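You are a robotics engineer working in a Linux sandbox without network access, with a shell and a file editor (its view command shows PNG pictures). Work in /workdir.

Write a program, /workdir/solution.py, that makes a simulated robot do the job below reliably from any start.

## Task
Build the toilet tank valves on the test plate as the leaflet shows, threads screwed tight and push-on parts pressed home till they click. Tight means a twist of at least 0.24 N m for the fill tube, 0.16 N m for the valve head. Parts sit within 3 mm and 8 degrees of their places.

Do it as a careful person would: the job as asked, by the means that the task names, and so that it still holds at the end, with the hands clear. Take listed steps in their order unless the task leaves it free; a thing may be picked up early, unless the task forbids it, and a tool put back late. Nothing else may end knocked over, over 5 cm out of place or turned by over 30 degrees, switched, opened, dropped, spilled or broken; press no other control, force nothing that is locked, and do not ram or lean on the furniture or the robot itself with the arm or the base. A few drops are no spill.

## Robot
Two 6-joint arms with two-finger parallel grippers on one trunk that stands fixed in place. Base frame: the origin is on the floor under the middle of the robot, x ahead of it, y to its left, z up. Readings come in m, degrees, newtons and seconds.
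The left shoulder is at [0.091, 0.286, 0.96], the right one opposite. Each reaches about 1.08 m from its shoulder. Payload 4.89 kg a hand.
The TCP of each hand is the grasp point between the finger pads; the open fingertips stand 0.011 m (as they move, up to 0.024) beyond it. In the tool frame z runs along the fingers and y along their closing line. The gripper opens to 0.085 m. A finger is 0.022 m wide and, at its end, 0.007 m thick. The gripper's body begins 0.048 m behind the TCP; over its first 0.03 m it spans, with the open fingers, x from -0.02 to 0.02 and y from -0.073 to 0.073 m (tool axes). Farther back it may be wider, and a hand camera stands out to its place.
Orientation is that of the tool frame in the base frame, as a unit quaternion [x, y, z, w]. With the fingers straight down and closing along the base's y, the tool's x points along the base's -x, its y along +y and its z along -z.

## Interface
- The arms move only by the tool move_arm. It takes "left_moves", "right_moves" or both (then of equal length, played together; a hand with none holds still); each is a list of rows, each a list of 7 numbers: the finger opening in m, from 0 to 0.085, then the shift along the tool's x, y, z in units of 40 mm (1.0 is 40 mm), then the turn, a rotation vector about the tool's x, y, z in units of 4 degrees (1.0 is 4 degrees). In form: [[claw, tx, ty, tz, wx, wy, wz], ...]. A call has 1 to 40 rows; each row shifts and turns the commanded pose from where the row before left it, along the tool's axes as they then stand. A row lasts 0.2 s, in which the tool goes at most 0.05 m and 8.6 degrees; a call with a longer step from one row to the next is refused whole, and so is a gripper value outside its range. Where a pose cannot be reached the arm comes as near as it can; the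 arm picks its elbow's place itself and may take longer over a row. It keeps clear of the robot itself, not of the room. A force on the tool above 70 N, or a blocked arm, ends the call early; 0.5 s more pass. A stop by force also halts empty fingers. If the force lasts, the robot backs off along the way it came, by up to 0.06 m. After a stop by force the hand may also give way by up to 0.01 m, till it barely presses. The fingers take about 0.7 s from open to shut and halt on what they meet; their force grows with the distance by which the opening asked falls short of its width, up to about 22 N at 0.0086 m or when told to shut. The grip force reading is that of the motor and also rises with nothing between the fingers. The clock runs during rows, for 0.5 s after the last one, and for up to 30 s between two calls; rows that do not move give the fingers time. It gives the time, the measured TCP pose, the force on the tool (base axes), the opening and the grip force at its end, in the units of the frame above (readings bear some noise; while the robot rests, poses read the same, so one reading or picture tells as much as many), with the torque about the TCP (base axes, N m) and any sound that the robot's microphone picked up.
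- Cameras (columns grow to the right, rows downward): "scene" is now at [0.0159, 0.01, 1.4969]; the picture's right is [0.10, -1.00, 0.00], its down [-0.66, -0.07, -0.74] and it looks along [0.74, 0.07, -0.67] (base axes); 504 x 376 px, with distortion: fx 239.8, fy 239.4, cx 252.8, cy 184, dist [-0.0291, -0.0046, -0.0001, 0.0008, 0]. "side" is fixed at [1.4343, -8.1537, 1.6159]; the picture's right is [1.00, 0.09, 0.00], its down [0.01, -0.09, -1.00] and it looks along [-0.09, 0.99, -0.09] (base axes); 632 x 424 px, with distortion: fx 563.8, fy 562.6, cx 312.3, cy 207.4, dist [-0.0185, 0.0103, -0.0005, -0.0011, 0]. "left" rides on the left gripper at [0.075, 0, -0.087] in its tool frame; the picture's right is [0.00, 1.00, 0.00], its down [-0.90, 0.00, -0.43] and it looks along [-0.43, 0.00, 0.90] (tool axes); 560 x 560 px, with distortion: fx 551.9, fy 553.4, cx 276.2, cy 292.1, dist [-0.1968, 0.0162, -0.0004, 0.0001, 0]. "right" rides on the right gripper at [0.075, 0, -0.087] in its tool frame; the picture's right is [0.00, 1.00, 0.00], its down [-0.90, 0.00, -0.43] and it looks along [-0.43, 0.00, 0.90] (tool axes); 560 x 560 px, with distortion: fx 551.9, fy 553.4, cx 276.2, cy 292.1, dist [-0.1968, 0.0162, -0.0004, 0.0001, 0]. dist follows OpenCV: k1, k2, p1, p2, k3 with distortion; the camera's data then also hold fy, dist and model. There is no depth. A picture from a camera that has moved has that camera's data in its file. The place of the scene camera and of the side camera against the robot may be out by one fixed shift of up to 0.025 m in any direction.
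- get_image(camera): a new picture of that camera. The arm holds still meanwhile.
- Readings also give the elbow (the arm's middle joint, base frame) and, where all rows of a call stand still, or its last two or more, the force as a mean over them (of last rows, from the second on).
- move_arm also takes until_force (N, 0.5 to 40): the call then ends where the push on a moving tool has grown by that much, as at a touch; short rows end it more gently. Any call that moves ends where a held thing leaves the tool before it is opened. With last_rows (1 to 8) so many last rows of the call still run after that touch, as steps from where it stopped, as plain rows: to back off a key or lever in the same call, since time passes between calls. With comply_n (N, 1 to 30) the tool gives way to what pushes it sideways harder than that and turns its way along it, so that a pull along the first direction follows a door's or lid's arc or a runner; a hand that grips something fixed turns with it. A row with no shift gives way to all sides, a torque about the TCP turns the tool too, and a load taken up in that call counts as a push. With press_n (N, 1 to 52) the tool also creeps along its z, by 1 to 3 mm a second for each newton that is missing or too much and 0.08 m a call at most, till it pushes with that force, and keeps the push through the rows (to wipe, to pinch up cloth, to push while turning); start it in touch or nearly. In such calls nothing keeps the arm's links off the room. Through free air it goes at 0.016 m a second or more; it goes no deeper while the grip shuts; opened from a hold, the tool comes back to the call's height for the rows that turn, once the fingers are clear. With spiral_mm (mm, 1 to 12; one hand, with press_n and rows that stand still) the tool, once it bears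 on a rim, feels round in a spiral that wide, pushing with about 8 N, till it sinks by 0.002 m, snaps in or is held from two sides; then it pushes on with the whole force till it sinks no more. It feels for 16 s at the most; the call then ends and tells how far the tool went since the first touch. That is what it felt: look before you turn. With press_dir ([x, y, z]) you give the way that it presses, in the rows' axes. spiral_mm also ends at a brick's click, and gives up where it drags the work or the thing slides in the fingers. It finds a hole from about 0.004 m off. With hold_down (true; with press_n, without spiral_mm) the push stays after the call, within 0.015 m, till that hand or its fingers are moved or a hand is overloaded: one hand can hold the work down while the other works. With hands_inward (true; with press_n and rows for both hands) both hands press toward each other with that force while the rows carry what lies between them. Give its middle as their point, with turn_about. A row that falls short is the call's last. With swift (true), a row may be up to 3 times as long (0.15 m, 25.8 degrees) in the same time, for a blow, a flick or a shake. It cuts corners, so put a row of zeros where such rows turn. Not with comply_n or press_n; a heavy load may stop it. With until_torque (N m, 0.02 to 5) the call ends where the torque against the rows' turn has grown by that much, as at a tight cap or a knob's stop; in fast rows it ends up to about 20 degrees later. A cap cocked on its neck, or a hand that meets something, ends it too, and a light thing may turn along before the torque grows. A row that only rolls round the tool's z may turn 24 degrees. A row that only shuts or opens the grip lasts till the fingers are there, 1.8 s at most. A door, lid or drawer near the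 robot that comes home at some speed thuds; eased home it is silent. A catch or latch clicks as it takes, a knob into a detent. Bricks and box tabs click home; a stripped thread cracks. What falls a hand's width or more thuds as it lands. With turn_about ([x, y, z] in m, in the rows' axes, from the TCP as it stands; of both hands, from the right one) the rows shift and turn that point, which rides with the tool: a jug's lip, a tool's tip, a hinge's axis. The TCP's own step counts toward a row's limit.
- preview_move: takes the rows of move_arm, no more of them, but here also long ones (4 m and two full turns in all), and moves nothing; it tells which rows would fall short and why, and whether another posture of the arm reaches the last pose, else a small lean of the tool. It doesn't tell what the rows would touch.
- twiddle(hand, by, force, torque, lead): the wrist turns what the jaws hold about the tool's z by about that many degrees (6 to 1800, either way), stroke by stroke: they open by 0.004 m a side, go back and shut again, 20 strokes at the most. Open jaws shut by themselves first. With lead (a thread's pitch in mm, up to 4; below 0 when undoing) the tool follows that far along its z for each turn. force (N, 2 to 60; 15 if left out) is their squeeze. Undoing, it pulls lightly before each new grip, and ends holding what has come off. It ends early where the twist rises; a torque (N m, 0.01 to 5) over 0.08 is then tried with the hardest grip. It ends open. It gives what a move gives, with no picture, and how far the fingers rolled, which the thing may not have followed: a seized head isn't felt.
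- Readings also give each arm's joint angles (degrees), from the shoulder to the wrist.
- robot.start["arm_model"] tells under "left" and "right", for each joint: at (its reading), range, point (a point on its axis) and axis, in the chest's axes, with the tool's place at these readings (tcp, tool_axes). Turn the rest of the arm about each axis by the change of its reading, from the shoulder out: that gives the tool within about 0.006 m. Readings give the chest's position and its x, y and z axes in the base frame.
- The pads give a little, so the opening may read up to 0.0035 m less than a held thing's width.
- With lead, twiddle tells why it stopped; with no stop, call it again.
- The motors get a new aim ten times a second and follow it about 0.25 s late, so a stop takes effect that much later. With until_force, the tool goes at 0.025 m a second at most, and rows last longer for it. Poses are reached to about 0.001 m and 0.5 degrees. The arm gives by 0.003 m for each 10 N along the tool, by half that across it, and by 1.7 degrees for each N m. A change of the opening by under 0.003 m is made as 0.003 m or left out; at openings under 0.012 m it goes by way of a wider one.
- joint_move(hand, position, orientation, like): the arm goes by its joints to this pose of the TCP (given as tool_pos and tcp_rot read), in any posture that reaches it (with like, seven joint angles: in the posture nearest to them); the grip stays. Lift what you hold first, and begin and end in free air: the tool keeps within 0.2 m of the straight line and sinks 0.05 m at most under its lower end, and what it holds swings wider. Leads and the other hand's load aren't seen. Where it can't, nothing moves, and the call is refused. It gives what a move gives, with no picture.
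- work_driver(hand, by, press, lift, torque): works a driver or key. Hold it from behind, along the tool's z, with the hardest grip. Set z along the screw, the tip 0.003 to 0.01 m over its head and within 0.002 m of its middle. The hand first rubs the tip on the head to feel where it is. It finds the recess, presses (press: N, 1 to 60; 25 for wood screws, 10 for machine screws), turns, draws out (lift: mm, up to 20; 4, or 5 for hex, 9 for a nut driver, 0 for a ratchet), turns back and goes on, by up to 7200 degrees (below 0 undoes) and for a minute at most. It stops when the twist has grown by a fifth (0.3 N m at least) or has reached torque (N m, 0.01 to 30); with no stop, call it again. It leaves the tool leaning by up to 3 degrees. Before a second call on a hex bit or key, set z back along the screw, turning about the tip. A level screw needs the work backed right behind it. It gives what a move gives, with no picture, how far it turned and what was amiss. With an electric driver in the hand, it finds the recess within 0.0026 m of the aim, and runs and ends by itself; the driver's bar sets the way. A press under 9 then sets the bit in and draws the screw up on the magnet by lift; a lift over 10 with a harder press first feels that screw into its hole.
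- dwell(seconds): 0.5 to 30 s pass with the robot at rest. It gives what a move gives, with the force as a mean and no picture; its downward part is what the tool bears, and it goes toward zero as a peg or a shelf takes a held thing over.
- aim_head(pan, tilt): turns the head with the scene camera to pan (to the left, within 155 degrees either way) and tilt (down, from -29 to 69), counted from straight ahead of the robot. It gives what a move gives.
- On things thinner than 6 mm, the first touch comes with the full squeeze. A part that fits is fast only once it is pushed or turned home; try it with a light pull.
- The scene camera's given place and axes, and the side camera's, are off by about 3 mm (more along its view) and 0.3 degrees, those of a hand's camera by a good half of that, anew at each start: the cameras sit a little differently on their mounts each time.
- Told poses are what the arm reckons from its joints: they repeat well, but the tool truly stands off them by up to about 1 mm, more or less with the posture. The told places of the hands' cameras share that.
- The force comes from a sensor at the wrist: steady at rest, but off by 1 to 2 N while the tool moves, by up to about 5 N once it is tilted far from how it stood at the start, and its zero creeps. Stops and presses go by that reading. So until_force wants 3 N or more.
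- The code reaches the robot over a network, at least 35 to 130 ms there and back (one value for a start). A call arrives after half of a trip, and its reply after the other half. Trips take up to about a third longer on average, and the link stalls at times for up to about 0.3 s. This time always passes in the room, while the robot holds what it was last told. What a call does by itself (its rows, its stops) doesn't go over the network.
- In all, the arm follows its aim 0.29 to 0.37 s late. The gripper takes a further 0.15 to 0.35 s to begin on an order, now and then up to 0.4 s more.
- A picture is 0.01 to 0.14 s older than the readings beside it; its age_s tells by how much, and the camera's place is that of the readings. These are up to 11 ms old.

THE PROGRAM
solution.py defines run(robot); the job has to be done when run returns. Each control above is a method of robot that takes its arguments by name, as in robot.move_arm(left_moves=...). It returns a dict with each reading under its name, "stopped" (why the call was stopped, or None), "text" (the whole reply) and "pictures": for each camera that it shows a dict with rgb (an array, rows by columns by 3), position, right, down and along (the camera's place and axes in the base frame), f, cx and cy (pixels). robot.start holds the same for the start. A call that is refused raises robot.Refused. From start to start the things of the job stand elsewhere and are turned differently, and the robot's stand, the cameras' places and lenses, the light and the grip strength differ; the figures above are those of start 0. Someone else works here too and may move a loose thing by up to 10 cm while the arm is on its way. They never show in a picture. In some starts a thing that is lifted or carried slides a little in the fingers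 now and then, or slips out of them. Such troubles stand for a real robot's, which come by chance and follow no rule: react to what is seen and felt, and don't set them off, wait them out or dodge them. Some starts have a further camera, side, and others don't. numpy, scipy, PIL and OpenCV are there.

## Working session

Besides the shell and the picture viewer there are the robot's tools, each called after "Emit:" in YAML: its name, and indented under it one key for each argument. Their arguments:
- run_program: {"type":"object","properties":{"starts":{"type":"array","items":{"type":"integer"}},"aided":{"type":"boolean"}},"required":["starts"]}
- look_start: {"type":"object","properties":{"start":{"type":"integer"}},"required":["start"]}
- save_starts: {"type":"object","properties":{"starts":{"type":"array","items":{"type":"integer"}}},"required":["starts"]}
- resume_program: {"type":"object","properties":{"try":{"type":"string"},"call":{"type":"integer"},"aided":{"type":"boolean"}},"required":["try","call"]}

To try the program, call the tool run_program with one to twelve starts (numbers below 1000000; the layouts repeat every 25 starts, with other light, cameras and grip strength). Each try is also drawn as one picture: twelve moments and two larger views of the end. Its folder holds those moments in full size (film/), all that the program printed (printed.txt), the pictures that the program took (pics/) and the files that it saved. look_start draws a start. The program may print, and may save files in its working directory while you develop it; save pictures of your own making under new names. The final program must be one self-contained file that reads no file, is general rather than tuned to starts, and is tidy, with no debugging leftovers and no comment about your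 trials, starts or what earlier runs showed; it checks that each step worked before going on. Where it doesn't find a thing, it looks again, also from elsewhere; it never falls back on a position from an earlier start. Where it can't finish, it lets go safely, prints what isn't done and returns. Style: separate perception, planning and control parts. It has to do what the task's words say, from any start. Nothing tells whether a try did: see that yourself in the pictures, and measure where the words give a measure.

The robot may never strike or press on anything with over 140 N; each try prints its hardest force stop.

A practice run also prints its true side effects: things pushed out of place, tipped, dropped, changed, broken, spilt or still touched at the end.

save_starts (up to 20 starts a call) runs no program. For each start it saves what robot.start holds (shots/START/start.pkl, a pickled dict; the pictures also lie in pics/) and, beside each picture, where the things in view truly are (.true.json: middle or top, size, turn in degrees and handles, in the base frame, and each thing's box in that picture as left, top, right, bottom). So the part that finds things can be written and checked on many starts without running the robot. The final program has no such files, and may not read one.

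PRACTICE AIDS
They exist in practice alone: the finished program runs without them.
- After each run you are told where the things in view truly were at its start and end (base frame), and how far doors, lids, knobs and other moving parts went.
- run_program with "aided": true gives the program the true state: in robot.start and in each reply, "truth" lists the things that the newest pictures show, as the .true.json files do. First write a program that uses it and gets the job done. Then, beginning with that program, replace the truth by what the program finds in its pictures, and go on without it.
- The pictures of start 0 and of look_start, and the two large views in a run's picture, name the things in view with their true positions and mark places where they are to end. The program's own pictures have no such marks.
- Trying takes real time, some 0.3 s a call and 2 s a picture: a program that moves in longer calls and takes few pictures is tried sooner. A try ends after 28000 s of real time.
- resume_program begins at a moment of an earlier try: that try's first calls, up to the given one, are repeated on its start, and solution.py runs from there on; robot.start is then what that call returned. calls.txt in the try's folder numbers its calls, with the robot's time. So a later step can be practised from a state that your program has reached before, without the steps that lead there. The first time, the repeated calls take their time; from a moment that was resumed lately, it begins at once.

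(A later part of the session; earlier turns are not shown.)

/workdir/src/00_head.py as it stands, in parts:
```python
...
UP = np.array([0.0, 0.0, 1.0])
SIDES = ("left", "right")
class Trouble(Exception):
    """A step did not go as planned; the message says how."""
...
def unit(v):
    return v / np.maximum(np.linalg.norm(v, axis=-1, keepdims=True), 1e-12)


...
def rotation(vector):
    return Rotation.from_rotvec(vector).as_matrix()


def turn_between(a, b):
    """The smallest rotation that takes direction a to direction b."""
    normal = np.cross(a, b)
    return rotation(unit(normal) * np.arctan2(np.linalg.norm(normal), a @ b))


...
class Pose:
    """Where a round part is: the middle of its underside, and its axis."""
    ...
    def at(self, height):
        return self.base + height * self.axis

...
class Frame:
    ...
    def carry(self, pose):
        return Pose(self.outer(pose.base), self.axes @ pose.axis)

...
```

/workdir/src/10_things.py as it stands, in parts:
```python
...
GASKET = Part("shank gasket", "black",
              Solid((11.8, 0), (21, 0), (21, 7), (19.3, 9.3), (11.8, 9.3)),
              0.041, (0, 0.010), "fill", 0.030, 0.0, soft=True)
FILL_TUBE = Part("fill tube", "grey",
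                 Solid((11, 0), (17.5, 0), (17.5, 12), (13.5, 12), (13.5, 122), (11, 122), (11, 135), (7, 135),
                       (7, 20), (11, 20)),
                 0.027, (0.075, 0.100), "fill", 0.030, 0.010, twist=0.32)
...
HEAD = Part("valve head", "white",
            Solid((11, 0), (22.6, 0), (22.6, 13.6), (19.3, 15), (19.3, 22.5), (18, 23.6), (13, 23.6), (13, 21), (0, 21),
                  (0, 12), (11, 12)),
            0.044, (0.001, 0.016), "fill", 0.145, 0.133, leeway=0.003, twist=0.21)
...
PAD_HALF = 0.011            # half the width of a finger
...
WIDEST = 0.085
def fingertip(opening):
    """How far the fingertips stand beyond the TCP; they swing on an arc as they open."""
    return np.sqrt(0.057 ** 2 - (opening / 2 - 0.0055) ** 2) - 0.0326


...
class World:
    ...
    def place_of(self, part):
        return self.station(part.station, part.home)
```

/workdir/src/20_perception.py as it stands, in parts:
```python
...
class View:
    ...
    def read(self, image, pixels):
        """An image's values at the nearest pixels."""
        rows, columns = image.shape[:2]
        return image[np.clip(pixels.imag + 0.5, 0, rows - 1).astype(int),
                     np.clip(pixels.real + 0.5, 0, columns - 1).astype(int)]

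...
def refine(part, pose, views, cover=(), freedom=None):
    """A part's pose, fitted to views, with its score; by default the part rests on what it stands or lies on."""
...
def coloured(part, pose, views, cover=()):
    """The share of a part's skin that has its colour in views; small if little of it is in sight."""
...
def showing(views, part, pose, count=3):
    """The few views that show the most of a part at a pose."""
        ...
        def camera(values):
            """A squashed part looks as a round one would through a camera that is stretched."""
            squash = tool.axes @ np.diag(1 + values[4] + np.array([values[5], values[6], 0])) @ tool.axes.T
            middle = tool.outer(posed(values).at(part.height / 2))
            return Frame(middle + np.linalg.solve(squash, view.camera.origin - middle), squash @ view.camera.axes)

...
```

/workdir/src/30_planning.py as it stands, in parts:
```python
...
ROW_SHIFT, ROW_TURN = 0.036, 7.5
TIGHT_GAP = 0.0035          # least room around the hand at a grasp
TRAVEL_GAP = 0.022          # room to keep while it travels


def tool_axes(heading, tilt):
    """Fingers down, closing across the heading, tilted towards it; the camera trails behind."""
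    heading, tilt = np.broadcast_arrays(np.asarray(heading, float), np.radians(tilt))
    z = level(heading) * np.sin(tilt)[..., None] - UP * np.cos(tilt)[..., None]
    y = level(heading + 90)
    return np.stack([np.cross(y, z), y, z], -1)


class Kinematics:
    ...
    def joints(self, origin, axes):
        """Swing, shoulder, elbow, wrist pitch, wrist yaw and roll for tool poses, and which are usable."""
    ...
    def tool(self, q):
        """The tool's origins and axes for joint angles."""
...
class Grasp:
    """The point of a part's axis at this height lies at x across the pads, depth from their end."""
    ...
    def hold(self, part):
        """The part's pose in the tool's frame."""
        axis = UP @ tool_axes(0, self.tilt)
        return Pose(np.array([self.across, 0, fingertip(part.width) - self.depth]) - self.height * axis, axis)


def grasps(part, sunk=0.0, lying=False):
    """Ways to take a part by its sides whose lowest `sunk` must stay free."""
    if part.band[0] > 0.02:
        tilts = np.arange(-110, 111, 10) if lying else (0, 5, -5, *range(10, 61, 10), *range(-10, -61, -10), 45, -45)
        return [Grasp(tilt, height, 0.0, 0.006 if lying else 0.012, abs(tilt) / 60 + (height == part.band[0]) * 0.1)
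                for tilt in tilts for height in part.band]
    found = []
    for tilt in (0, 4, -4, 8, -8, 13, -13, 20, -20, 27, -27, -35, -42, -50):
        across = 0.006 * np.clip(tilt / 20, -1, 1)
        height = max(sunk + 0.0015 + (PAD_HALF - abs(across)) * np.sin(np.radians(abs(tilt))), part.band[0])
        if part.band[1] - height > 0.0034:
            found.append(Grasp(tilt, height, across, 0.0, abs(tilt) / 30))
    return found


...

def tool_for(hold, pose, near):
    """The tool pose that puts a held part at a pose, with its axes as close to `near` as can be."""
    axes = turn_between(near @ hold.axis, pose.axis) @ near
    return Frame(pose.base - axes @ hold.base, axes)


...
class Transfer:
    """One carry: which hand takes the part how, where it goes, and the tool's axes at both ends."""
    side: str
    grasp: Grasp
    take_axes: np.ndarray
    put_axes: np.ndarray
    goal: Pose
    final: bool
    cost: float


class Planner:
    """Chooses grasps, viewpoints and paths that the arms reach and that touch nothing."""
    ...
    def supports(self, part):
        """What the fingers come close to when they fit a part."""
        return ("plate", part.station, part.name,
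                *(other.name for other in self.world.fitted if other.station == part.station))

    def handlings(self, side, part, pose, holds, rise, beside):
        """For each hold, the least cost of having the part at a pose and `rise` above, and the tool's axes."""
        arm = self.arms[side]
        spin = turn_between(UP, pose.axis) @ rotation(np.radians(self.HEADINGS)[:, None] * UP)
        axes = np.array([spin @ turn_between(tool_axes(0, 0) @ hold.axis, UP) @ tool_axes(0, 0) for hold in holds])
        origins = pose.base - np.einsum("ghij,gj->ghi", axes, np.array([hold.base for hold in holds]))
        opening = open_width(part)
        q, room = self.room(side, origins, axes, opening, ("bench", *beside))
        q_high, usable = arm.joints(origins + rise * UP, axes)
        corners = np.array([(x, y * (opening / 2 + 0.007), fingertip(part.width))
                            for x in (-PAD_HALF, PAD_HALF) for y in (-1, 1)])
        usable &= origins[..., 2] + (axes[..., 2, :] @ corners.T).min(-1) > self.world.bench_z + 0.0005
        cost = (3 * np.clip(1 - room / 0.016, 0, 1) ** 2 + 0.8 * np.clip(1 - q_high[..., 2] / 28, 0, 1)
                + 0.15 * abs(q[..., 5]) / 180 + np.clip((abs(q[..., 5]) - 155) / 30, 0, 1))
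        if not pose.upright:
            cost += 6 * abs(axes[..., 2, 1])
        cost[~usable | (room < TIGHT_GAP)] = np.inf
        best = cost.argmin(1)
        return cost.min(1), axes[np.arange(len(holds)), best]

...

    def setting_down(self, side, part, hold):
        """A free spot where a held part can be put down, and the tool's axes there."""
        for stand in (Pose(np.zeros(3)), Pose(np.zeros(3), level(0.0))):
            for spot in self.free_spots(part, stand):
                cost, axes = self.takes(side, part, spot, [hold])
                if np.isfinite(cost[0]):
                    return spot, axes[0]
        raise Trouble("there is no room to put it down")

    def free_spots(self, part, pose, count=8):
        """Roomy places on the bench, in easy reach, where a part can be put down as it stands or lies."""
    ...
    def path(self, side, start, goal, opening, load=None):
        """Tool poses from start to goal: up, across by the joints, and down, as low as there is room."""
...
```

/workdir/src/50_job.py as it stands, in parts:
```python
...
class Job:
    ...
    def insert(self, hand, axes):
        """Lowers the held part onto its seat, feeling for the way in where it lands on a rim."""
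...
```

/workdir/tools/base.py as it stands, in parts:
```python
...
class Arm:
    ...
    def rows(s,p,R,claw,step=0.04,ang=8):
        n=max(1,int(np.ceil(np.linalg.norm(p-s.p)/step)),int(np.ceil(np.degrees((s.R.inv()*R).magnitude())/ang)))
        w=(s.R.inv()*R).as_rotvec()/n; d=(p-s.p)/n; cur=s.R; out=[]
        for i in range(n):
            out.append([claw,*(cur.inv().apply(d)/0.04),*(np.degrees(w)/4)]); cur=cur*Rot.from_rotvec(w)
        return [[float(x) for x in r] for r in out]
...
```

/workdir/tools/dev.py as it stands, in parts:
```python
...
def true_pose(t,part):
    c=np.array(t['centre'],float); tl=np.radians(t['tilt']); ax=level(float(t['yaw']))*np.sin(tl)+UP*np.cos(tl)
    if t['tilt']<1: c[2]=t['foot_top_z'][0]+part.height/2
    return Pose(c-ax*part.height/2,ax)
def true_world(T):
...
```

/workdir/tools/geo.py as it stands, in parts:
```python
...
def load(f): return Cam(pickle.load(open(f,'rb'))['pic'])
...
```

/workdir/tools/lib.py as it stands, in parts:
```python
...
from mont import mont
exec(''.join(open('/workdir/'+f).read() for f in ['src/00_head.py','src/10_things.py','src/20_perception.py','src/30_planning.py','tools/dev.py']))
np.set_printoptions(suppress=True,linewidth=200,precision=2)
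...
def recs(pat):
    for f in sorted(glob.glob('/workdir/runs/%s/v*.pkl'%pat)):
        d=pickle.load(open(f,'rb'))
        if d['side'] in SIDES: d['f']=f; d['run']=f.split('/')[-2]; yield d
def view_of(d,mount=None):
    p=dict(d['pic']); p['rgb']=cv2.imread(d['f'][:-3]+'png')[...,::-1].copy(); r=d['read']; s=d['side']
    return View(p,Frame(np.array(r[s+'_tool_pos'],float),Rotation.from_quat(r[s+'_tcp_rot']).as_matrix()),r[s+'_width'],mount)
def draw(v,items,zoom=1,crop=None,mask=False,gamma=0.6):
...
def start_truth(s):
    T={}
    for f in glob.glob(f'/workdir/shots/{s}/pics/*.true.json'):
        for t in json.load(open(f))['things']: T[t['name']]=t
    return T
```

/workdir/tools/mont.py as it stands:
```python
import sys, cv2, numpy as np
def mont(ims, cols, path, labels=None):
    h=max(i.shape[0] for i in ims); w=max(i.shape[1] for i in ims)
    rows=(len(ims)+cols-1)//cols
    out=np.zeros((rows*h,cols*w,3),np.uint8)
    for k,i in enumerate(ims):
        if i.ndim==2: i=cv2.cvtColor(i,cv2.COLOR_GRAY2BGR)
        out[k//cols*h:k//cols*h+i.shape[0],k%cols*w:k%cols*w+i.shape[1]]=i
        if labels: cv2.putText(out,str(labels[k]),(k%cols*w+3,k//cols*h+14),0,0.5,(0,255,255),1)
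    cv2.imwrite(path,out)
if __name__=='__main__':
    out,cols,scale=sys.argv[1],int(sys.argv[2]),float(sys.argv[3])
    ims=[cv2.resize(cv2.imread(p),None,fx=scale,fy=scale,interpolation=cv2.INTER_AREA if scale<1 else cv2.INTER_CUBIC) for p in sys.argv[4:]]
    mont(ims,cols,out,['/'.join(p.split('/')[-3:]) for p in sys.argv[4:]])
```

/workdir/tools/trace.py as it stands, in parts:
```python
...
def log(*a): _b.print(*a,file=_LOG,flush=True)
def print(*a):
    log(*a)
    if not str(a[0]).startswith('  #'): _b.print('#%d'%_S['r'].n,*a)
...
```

View /workdir/tmp/m.png

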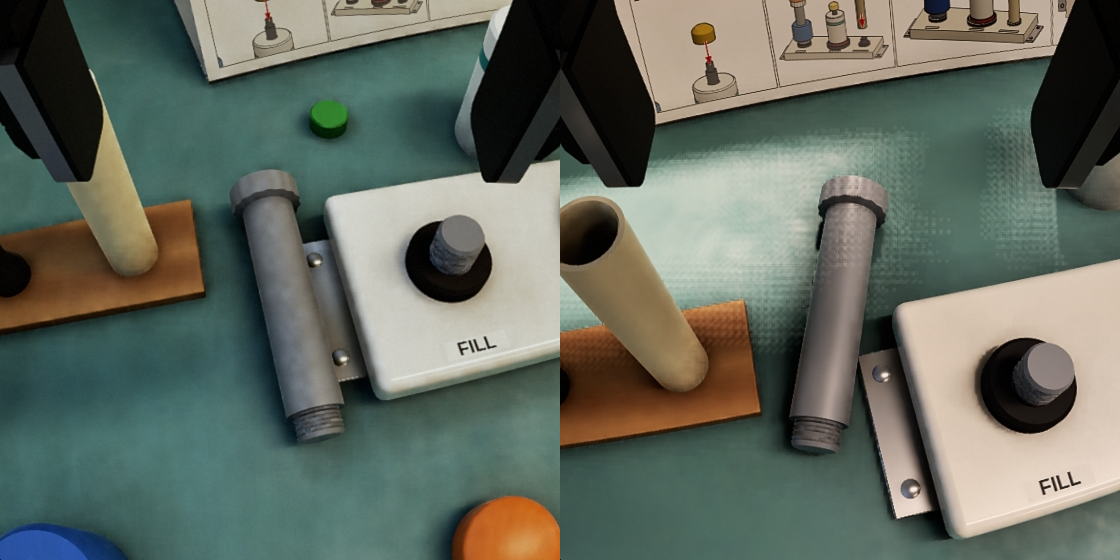

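```bash
cd /workdir && python - <<'E'
import re
p='src/30_planning.py'; s=open(p).read()

s=s.replace('''TIGHT_GAP = 0.0035          # least room around the hand at a grasp
TRAVEL_GAP = 0.022          # room to keep while it travels
''','''SLACKS = (0.016, 0.010, 0.006)      # how much wider than a part the fingers open, from roomy to cramped places
TIGHT_GAP = 0.0035                  # least room around the hand at a roomy place
TRAVEL_GAP = 0.022                  # room to keep while it travels
''')

old=s[s.index('def grasps(part'):s.index('def tool_for(')]
new='''def grasps(part, lying=False, fitting=True):
    """Ways to take a part by its sides; for `fitting`, the fingers stay clear of its seat."""
    if part.band[0] > 0.02:
        tilts = np.arange(-110, 111, 10) if lying else (0, 5, -5, *range(10, 61, 10), *range(-10, -61, -10), 45, -45)
        heights = part.band if fitting or not lying else np.arange(0.035, part.height - 0.012, 0.015)
        return [Grasp(tilt, height, 0.0, depth, abs(tilt) / 60 + (height != part.band[1]) * 0.1 + (depth < 0.005))
                for tilt in tilts for height in heights for depth in ((0.006, 0.003) if lying else (0.012,))]
    found = []
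    for tilt in (0, 4, -4, 8, -8, 13, -13, 20, -20, 27, -27, -35, -42, -50):
        across = 0.006 * np.clip(tilt / 20, -1, 1)
        height = part.sunk * fitting + 0.0015 + (PAD_HALF - abs(across)) * np.sin(np.radians(abs(tilt)))
        height = max(height, part.band[0])
        if part.band[1] - height > 0.0034:
            found.append(Grasp(tilt, height, across, 0.0, abs(tilt) / 30))
    return found


def open_width(part, slack=SLACKS[0]):
    return min(part.width + slack, WIDEST)


'''
s=s.replace(old,new)

s=s.replace('''    side: str
    grasp: Grasp
    take_axes''','''    side: str
    grasp: Grasp
    opening: float
    take_axes''')

old=s[s.index('    def handlings('):s.index('    def setting_down(')]
new='''    def handlings(self, side, part, pose, holds, rise, beside, slack=SLACKS[0]):
        """For each hold, the least cost of having the part at a pose and `rise` above, and the tool's axes."""
        arm = self.arms[side]
        spin = turn_between(UP, pose.axis) @ rotation(np.radians(self.HEADINGS)[:, None] * UP)
        axes = np.array([spin @ turn_between(tool_axes(0, 0) @ hold.axis, UP) @ tool_axes(0, 0) for hold in holds])
        origins = pose.base - np.einsum("ghij,gj->ghi", axes, np.array([hold.base for hold in holds]))
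        opening = open_width(part, slack)
        q_high, usable = arm.joints(origins + rise * UP, axes)
        corners = np.array([(x, y * (opening / 2 + 0.007), fingertip(part.width))
                            for x in (-PAD_HALF, PAD_HALF) for y in (-1, 1)])
        usable &= origins[..., 2] + (axes[..., 2, :] @ corners.T).min(-1) > self.world.bench_z + 0.0005
        usable &= abs(axes[..., 2, 1]) < 0.5
        q, room = np.zeros_like(q_high), np.zeros(usable.shape)
        q[usable], room[usable] = self.room(side, origins[usable], axes[usable], opening, ("bench", *beside))
        cost = (3 * np.clip(1 - room / 0.016, 0, 1) ** 2 + 0.8 * np.clip(1 - q_high[..., 2] / 28, 0, 1)
                + 0.15 * abs(q[..., 5]) / 180 + np.clip((abs(q[..., 5]) - 155) / 30, 0, 1) + 6 * abs(axes[..., 2, 1]))
        cost[room < TIGHT_GAP * slack / SLACKS[0]] = np.inf
        return cost.min(1), axes[np.arange(len(holds)), cost.argmin(1)]

    def takes(self, part, pose, holds, slack=SLACKS[0]):
        """For each hand, the handlings of a part at a pose."""
        on_station = np.linalg.norm((pose.base - self.world.place_of(part).base)[:2]) < 0.008
        beside = self.supports(part) if on_station else (part.name,)
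        return {side: self.handlings(side, part, pose, holds, 0.025, beside, slack) for side in SIDES}

    def fits(self, part, holds):
        """For each hand, the handlings of a part at its place."""
        return {side: self.handlings(side, part, self.world.place_of(part), holds, part.entry - part.home + 0.008,
                                     self.supports(part)) for side in SIDES}

    def transfer(self, part):
        """The next carry of a part: to its place if one grasp does that well, else to a handier spot."""
        for slack in SLACKS:
            best = self._transfer(part, slack)
            if np.isfinite(best.cost):
                return best
        raise Trouble("no hand has room to take it")

    def _transfer(self, part, slack):
        def cheapest(options, takes, puts, goal, final):
            costs = {side: takes[side][0] + puts[side][0] + [grasp.cost for grasp in options] for side in SIDES}
            side = min(SIDES, key=lambda side: costs[side].min())
            i = int(costs[side].argmin())
            return Transfer(side, options[i], open_width(part, slack), takes[side][1][i], puts[side][1][i],
                            goal, final, costs[side][i])

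        pose, place = self.world.poses[part], self.world.place_of(part)
        options = grasps(part, not pose.upright)
        holds = [grasp.hold(part) for grasp in options]
        fits = self.fits(part, holds)
        best = cheapest(options, self.takes(part, pose, holds, slack), fits, place, True)
        if best.cost > 2.5:
            loose = grasps(part, not pose.upright, fitting=False)
            takes = self.takes(part, pose, [grasp.hold(part) for grasp in loose], slack)
            handy = np.argsort(np.minimum(takes["left"][0], takes["right"][0]) + [grasp.cost for grasp in loose])[:30]
            loose, takes = [loose[i] for i in handy], {side: [rows[handy] for rows in takes[side]] for side in SIDES}
            for spot in self.free_spots(part, pose):
                relay = cheapest(loose, takes, self.takes(part, spot, [grasp.hold(part) for grasp in loose]), spot, False)
                if 0.5 * relay.cost + 1.5 < best.cost:
                    onward = cheapest(options, self.takes(part, spot, holds), fits, place, True)
                    relay.cost = 0.5 * relay.cost + 1.5 + onward.cost
                    best = min(best, relay, key=lambda transfer: transfer.cost)
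        return best

'''
s=s.replace(old,new)
s=s.replace('cost, axes = self.takes(side, part, spot, [hold])','cost, axes = self.takes(part, spot, [hold])[side]')
open(p,'w').write(s)
E
cat > tools/cramp.py <<'E'
import sys; sys.path.insert(0,'/workdir/tools')
from lib import *
for s,base,ax in ((7,[67.2,175.1,-5.5],[-99.8,-0.8,-6.8]),(8,[122.8,147.1,-5.9],[-93.7,34.5,-5.8])):
    st=pickle.load(open(f'/workdir/shots/{s}/start.pkl','rb')); T=start_truth(s)
    P=Planner(st); w=P.world=true_world(T); w.leaflet=None
    w.poses[GASKET]=w.place_of(GASKET); w.fitted.append(GASKET)
    w.poses[FILL_TUBE]=w.plate.carry(Pose(np.array(base)/1e3,unit(np.array(ax))))
    for slack in SLACKS:
        t0=time.time(); t=P._transfer(FILL_TUBE,slack)
        h=t.grasp.hold(FILL_TUBE); tool=tool_for(h,w.poses[FILL_TUBE],t.take_axes)
        print(s,slack,t.side,t.grasp,t.final,'%.1f'%t.cost,'roll %.0f'%np.degrees(np.arcsin(t.take_axes[2,1])),'room',P.room(t.side,tool.origin[None],tool.axes[None],t.opening,('bench','fill tube'))[1]*1e3,'%.1fs'%(time.time()-t0))
E
python tools/cramp.py
```

```text
7 0.016 left Grasp(tilt=np.int64(-70), height=np.float64(0.035), across=0.0, depth=0.003, cost=np.float64(2.2666666666666666)) False 5.1 roll -17 room [3.91] 3.9s
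7 0.01 left Grasp(tilt=np.int64(-80), height=np.float64(0.035), across=0.0, depth=0.006, cost=np.float64(1.4333333333333333)) False 4.7 roll -17 room [3.87] 3.8s
7 0.006 left Grasp(tilt=np.int64(-50), height=np.float64(0.035), across=0.0, depth=0.006, cost=np.float64(0.9333333333333333)) False 4.0 roll 0 room [1.58] 3.6s
8 0.016 left Grasp(tilt=np.int64(-80), height=np.float64(0.035), across=0.0, depth=0.006, cost=np.float64(1.4333333333333333)) False 3.1 roll -2 room [14.23] 2.7s
8 0.01 left Grasp(tilt=np.int64(-80), height=np.float64(0.035), across=0.0, depth=0.006, cost=np.float64(1.4333333333333333)) False 3.1 roll -2 room [15.27] 1.8s
8 0.006 left Grasp(tilt=np.int64(-80), height=np.float64(0.035), across=0.0, depth=0.006, cost=np.float64(1.4333333333333333)) False 3.1 roll -2 room [15.79] 1.7s
```

```bash
cd /workdir && cat > tmp/x.py <<'E'
import sys; sys.path.insert(0,'/workdir/tools')
from lib import *
ims=[];lb=[]
T=start_truth(16); pose=true_pose(T['valve head'],HEAD)
for run in ('015_start16','013_start16','012_start16'):
  for d in recs(run):
    v=view_of(d)
    if showing([v],HEAD,pose) and len(ims)<12:
        s=refine(HEAD,pose,[v]); dist=np.linalg.norm(v.camera.origin-pose.base)
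        if dist>0.6: continue
        ims.append(draw(v,[],zoom=300/(2*int(30/dist)),crop=(pose.at(0.012),int(30/dist)),gamma=1)); lb.append('%s %.2f d%.2f c%.2f'%(d['f'][-7:-4],s.score,dist,coloured(HEAD,s.pose,[v])))
mont(ims,4,'tmp/m.png',lb)
E
python tmp/x.py
```

```text
(no output)
```

View /workdir/tmp/m.png

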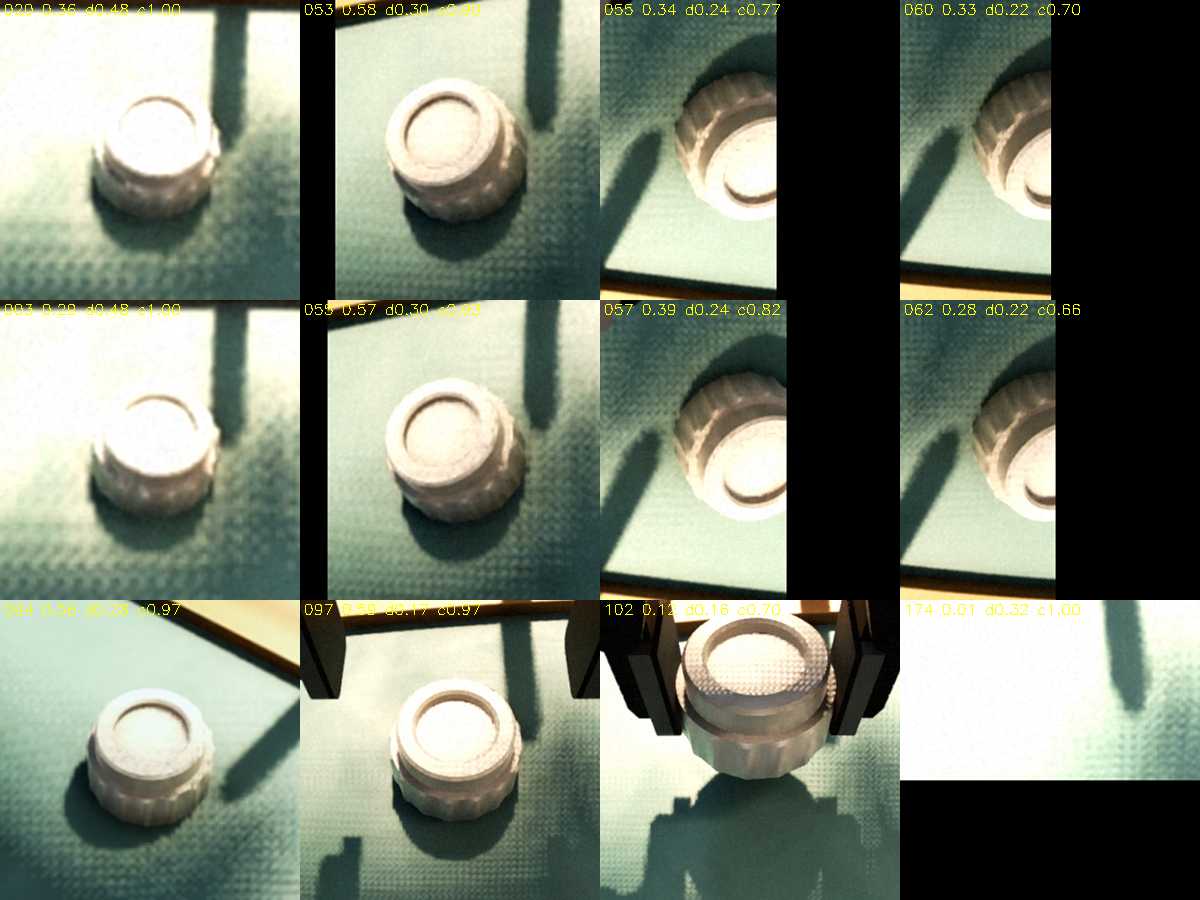

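```bash
cd /workdir && cat > tools/stats.py <<'E'
import sys,glob,re,collections,numpy as np
S=collections.defaultdict(list)
for pat in sys.argv[1:]:
  for f in sorted(glob.glob('/workdir/runs/%s/log.txt'%pat)):
    part=None
    for l in open(f):
        m=re.match(r'== find (.*) #',l)
        if m: part=m.group(1)
        for k,rx in (('found',r' found \d views score ([\d.]+)'),('held',r' held ([\d.]+)'),('seated',r' seated ([\d.]+)')):
            m=re.match(rx,l)
            if m: S[part,k].append(float(m.group(1)))
        m=re.match(r' seated [\d.]+ \[(.*?)\]',l)
        if m: S[part,'z'].append(float(m.group(1).split()[2]))
        m=re.match(r' inserted \[(.*?)\]',l)
        if m: S[part,'ins'].append(float(m.group(1).split()[2]))
        if 'SPIRAL' in l: S[part,'spiral'].append(1)
for p in dict.fromkeys(k[0] for k in S):
    print('%-15s'%p,' '.join('%s %.2f/%.2f'%(k,min(S[p,k]),np.median(S[p,k])) for k in ('found','held','seated') if S[p,k]),' '.join('%s %.1f..%.1f'%(k,min(S[p,k]),max(S[p,k])) for k in ('z','ins') if S[p,k]),'spirals %d/%d'%(len(S[p,'spiral']),len(S[p,'ins'])))
E
python tools/stats.py '015*' '014_start6'; grep -h twiddle -A0 runs/015_start0/log.txt | head; grep -h "'by'" runs/015_start0/log.txt | cut -c1-330
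```

```text
shank gasket    found 0.81/0.92 held 0.51/0.62 seated 0.73/0.89 z -1.4..0.1 ins -2.0..-0.1 spirals 4/9
fill tube       found 0.68/0.71 held 0.56/0.76 seated 0.53/0.59 z -0.1..0.7 ins 5.8..10.8 spirals 5/7
float cup       found 0.90/0.93 held 0.70/0.92 seated 0.67/0.95 z -1.6..0.1 ins -0.7..0.6 spirals 4/7
valve head      found 0.71/0.75 held 0.61/0.65 seated 0.62/0.74 z 0.3..1.5 ins 6.3..9.0 spirals 0/6
valve seal      found 0.66/0.86 held 0.64/0.89 seated 0.66/0.82 z -1.4..1.1 ins 0.1..1.8 spirals 0/6
valve cap       found 0.72/1.00 held 0.75/0.97 seated 0.49/0.81 z -1.0..0.3 ins 0.5..2.0 spirals 3/6
flush seal      found 0.94/0.96 held 0.63/0.80 seated 0.78/0.80 z -0.7..1.2 ins -1.3..-0.3 spirals 0/6
guide post      found 0.83/0.89 held 0.67/0.80 seated 0.74/0.80 z -1.3..-0.5 ins 0.0..1.3 spirals 1/6
flush canister  found 0.81/0.84 held 0.68/0.80 seated 0.73/0.76 z -0.1..0.5 ins -0.4..1.2 spirals 2/6
stop knob       found 1.00/1.00 held 0.77/0.94 seated 0.66/0.72 z -0.9..0.8 ins 0.7..1.7 spirals 2/6
overflow tube   found 0.82/0.96 held 0.71/0.84 seated 0.76/0.88 z -0.5..-0.2 ins 0.7..1.3 spirals 0/6
  #84 268s l 0 {'by': 720, 'force': 20, 'torque': 0.32, 'lead': 2} [0.87, 0.0251, 0.8982] F [-0.5, 0.6, 0.1] Tz -0.02 w 0.0405 0.0  ['fingers rolled: 720.0', 'strokes: 6']
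  #85 307s l 0 {'by': 720, 'force': 20, 'torque': 0.32, 'lead': 2} [0.8705, 0.0254, 0.8965] F [0.1, 0.2, 0.1] Tz -0.02 w 0.0396 0.1 the twist at the wrist rose to the torque asked for ['fingers rolled: 366.0', 'strokes: 5']
  #125 443s l 0 {'by': 720, 'force': 20, 'torque': 0.21, 'lead': 2} [0.8696, 0.0253, 0.9278] F [-0.6, 0.1, 0.4] Tz 0.0 w 0.0664 0.0  ['fingers rolled: 720.0', 'strokes: 6']
  #126 482s l 0 {'by': 720, 'force': 20, 'torque': 0.21, 'lead': 2} [0.8697, 0.0252, 0.9261] F [-0.6, 0.4, 0.0] Tz 0.0 w 0.0652 0.0 the twist at the wrist rose to the torque asked for ['fingers rolled: 341.0', 'strokes: 5']
```

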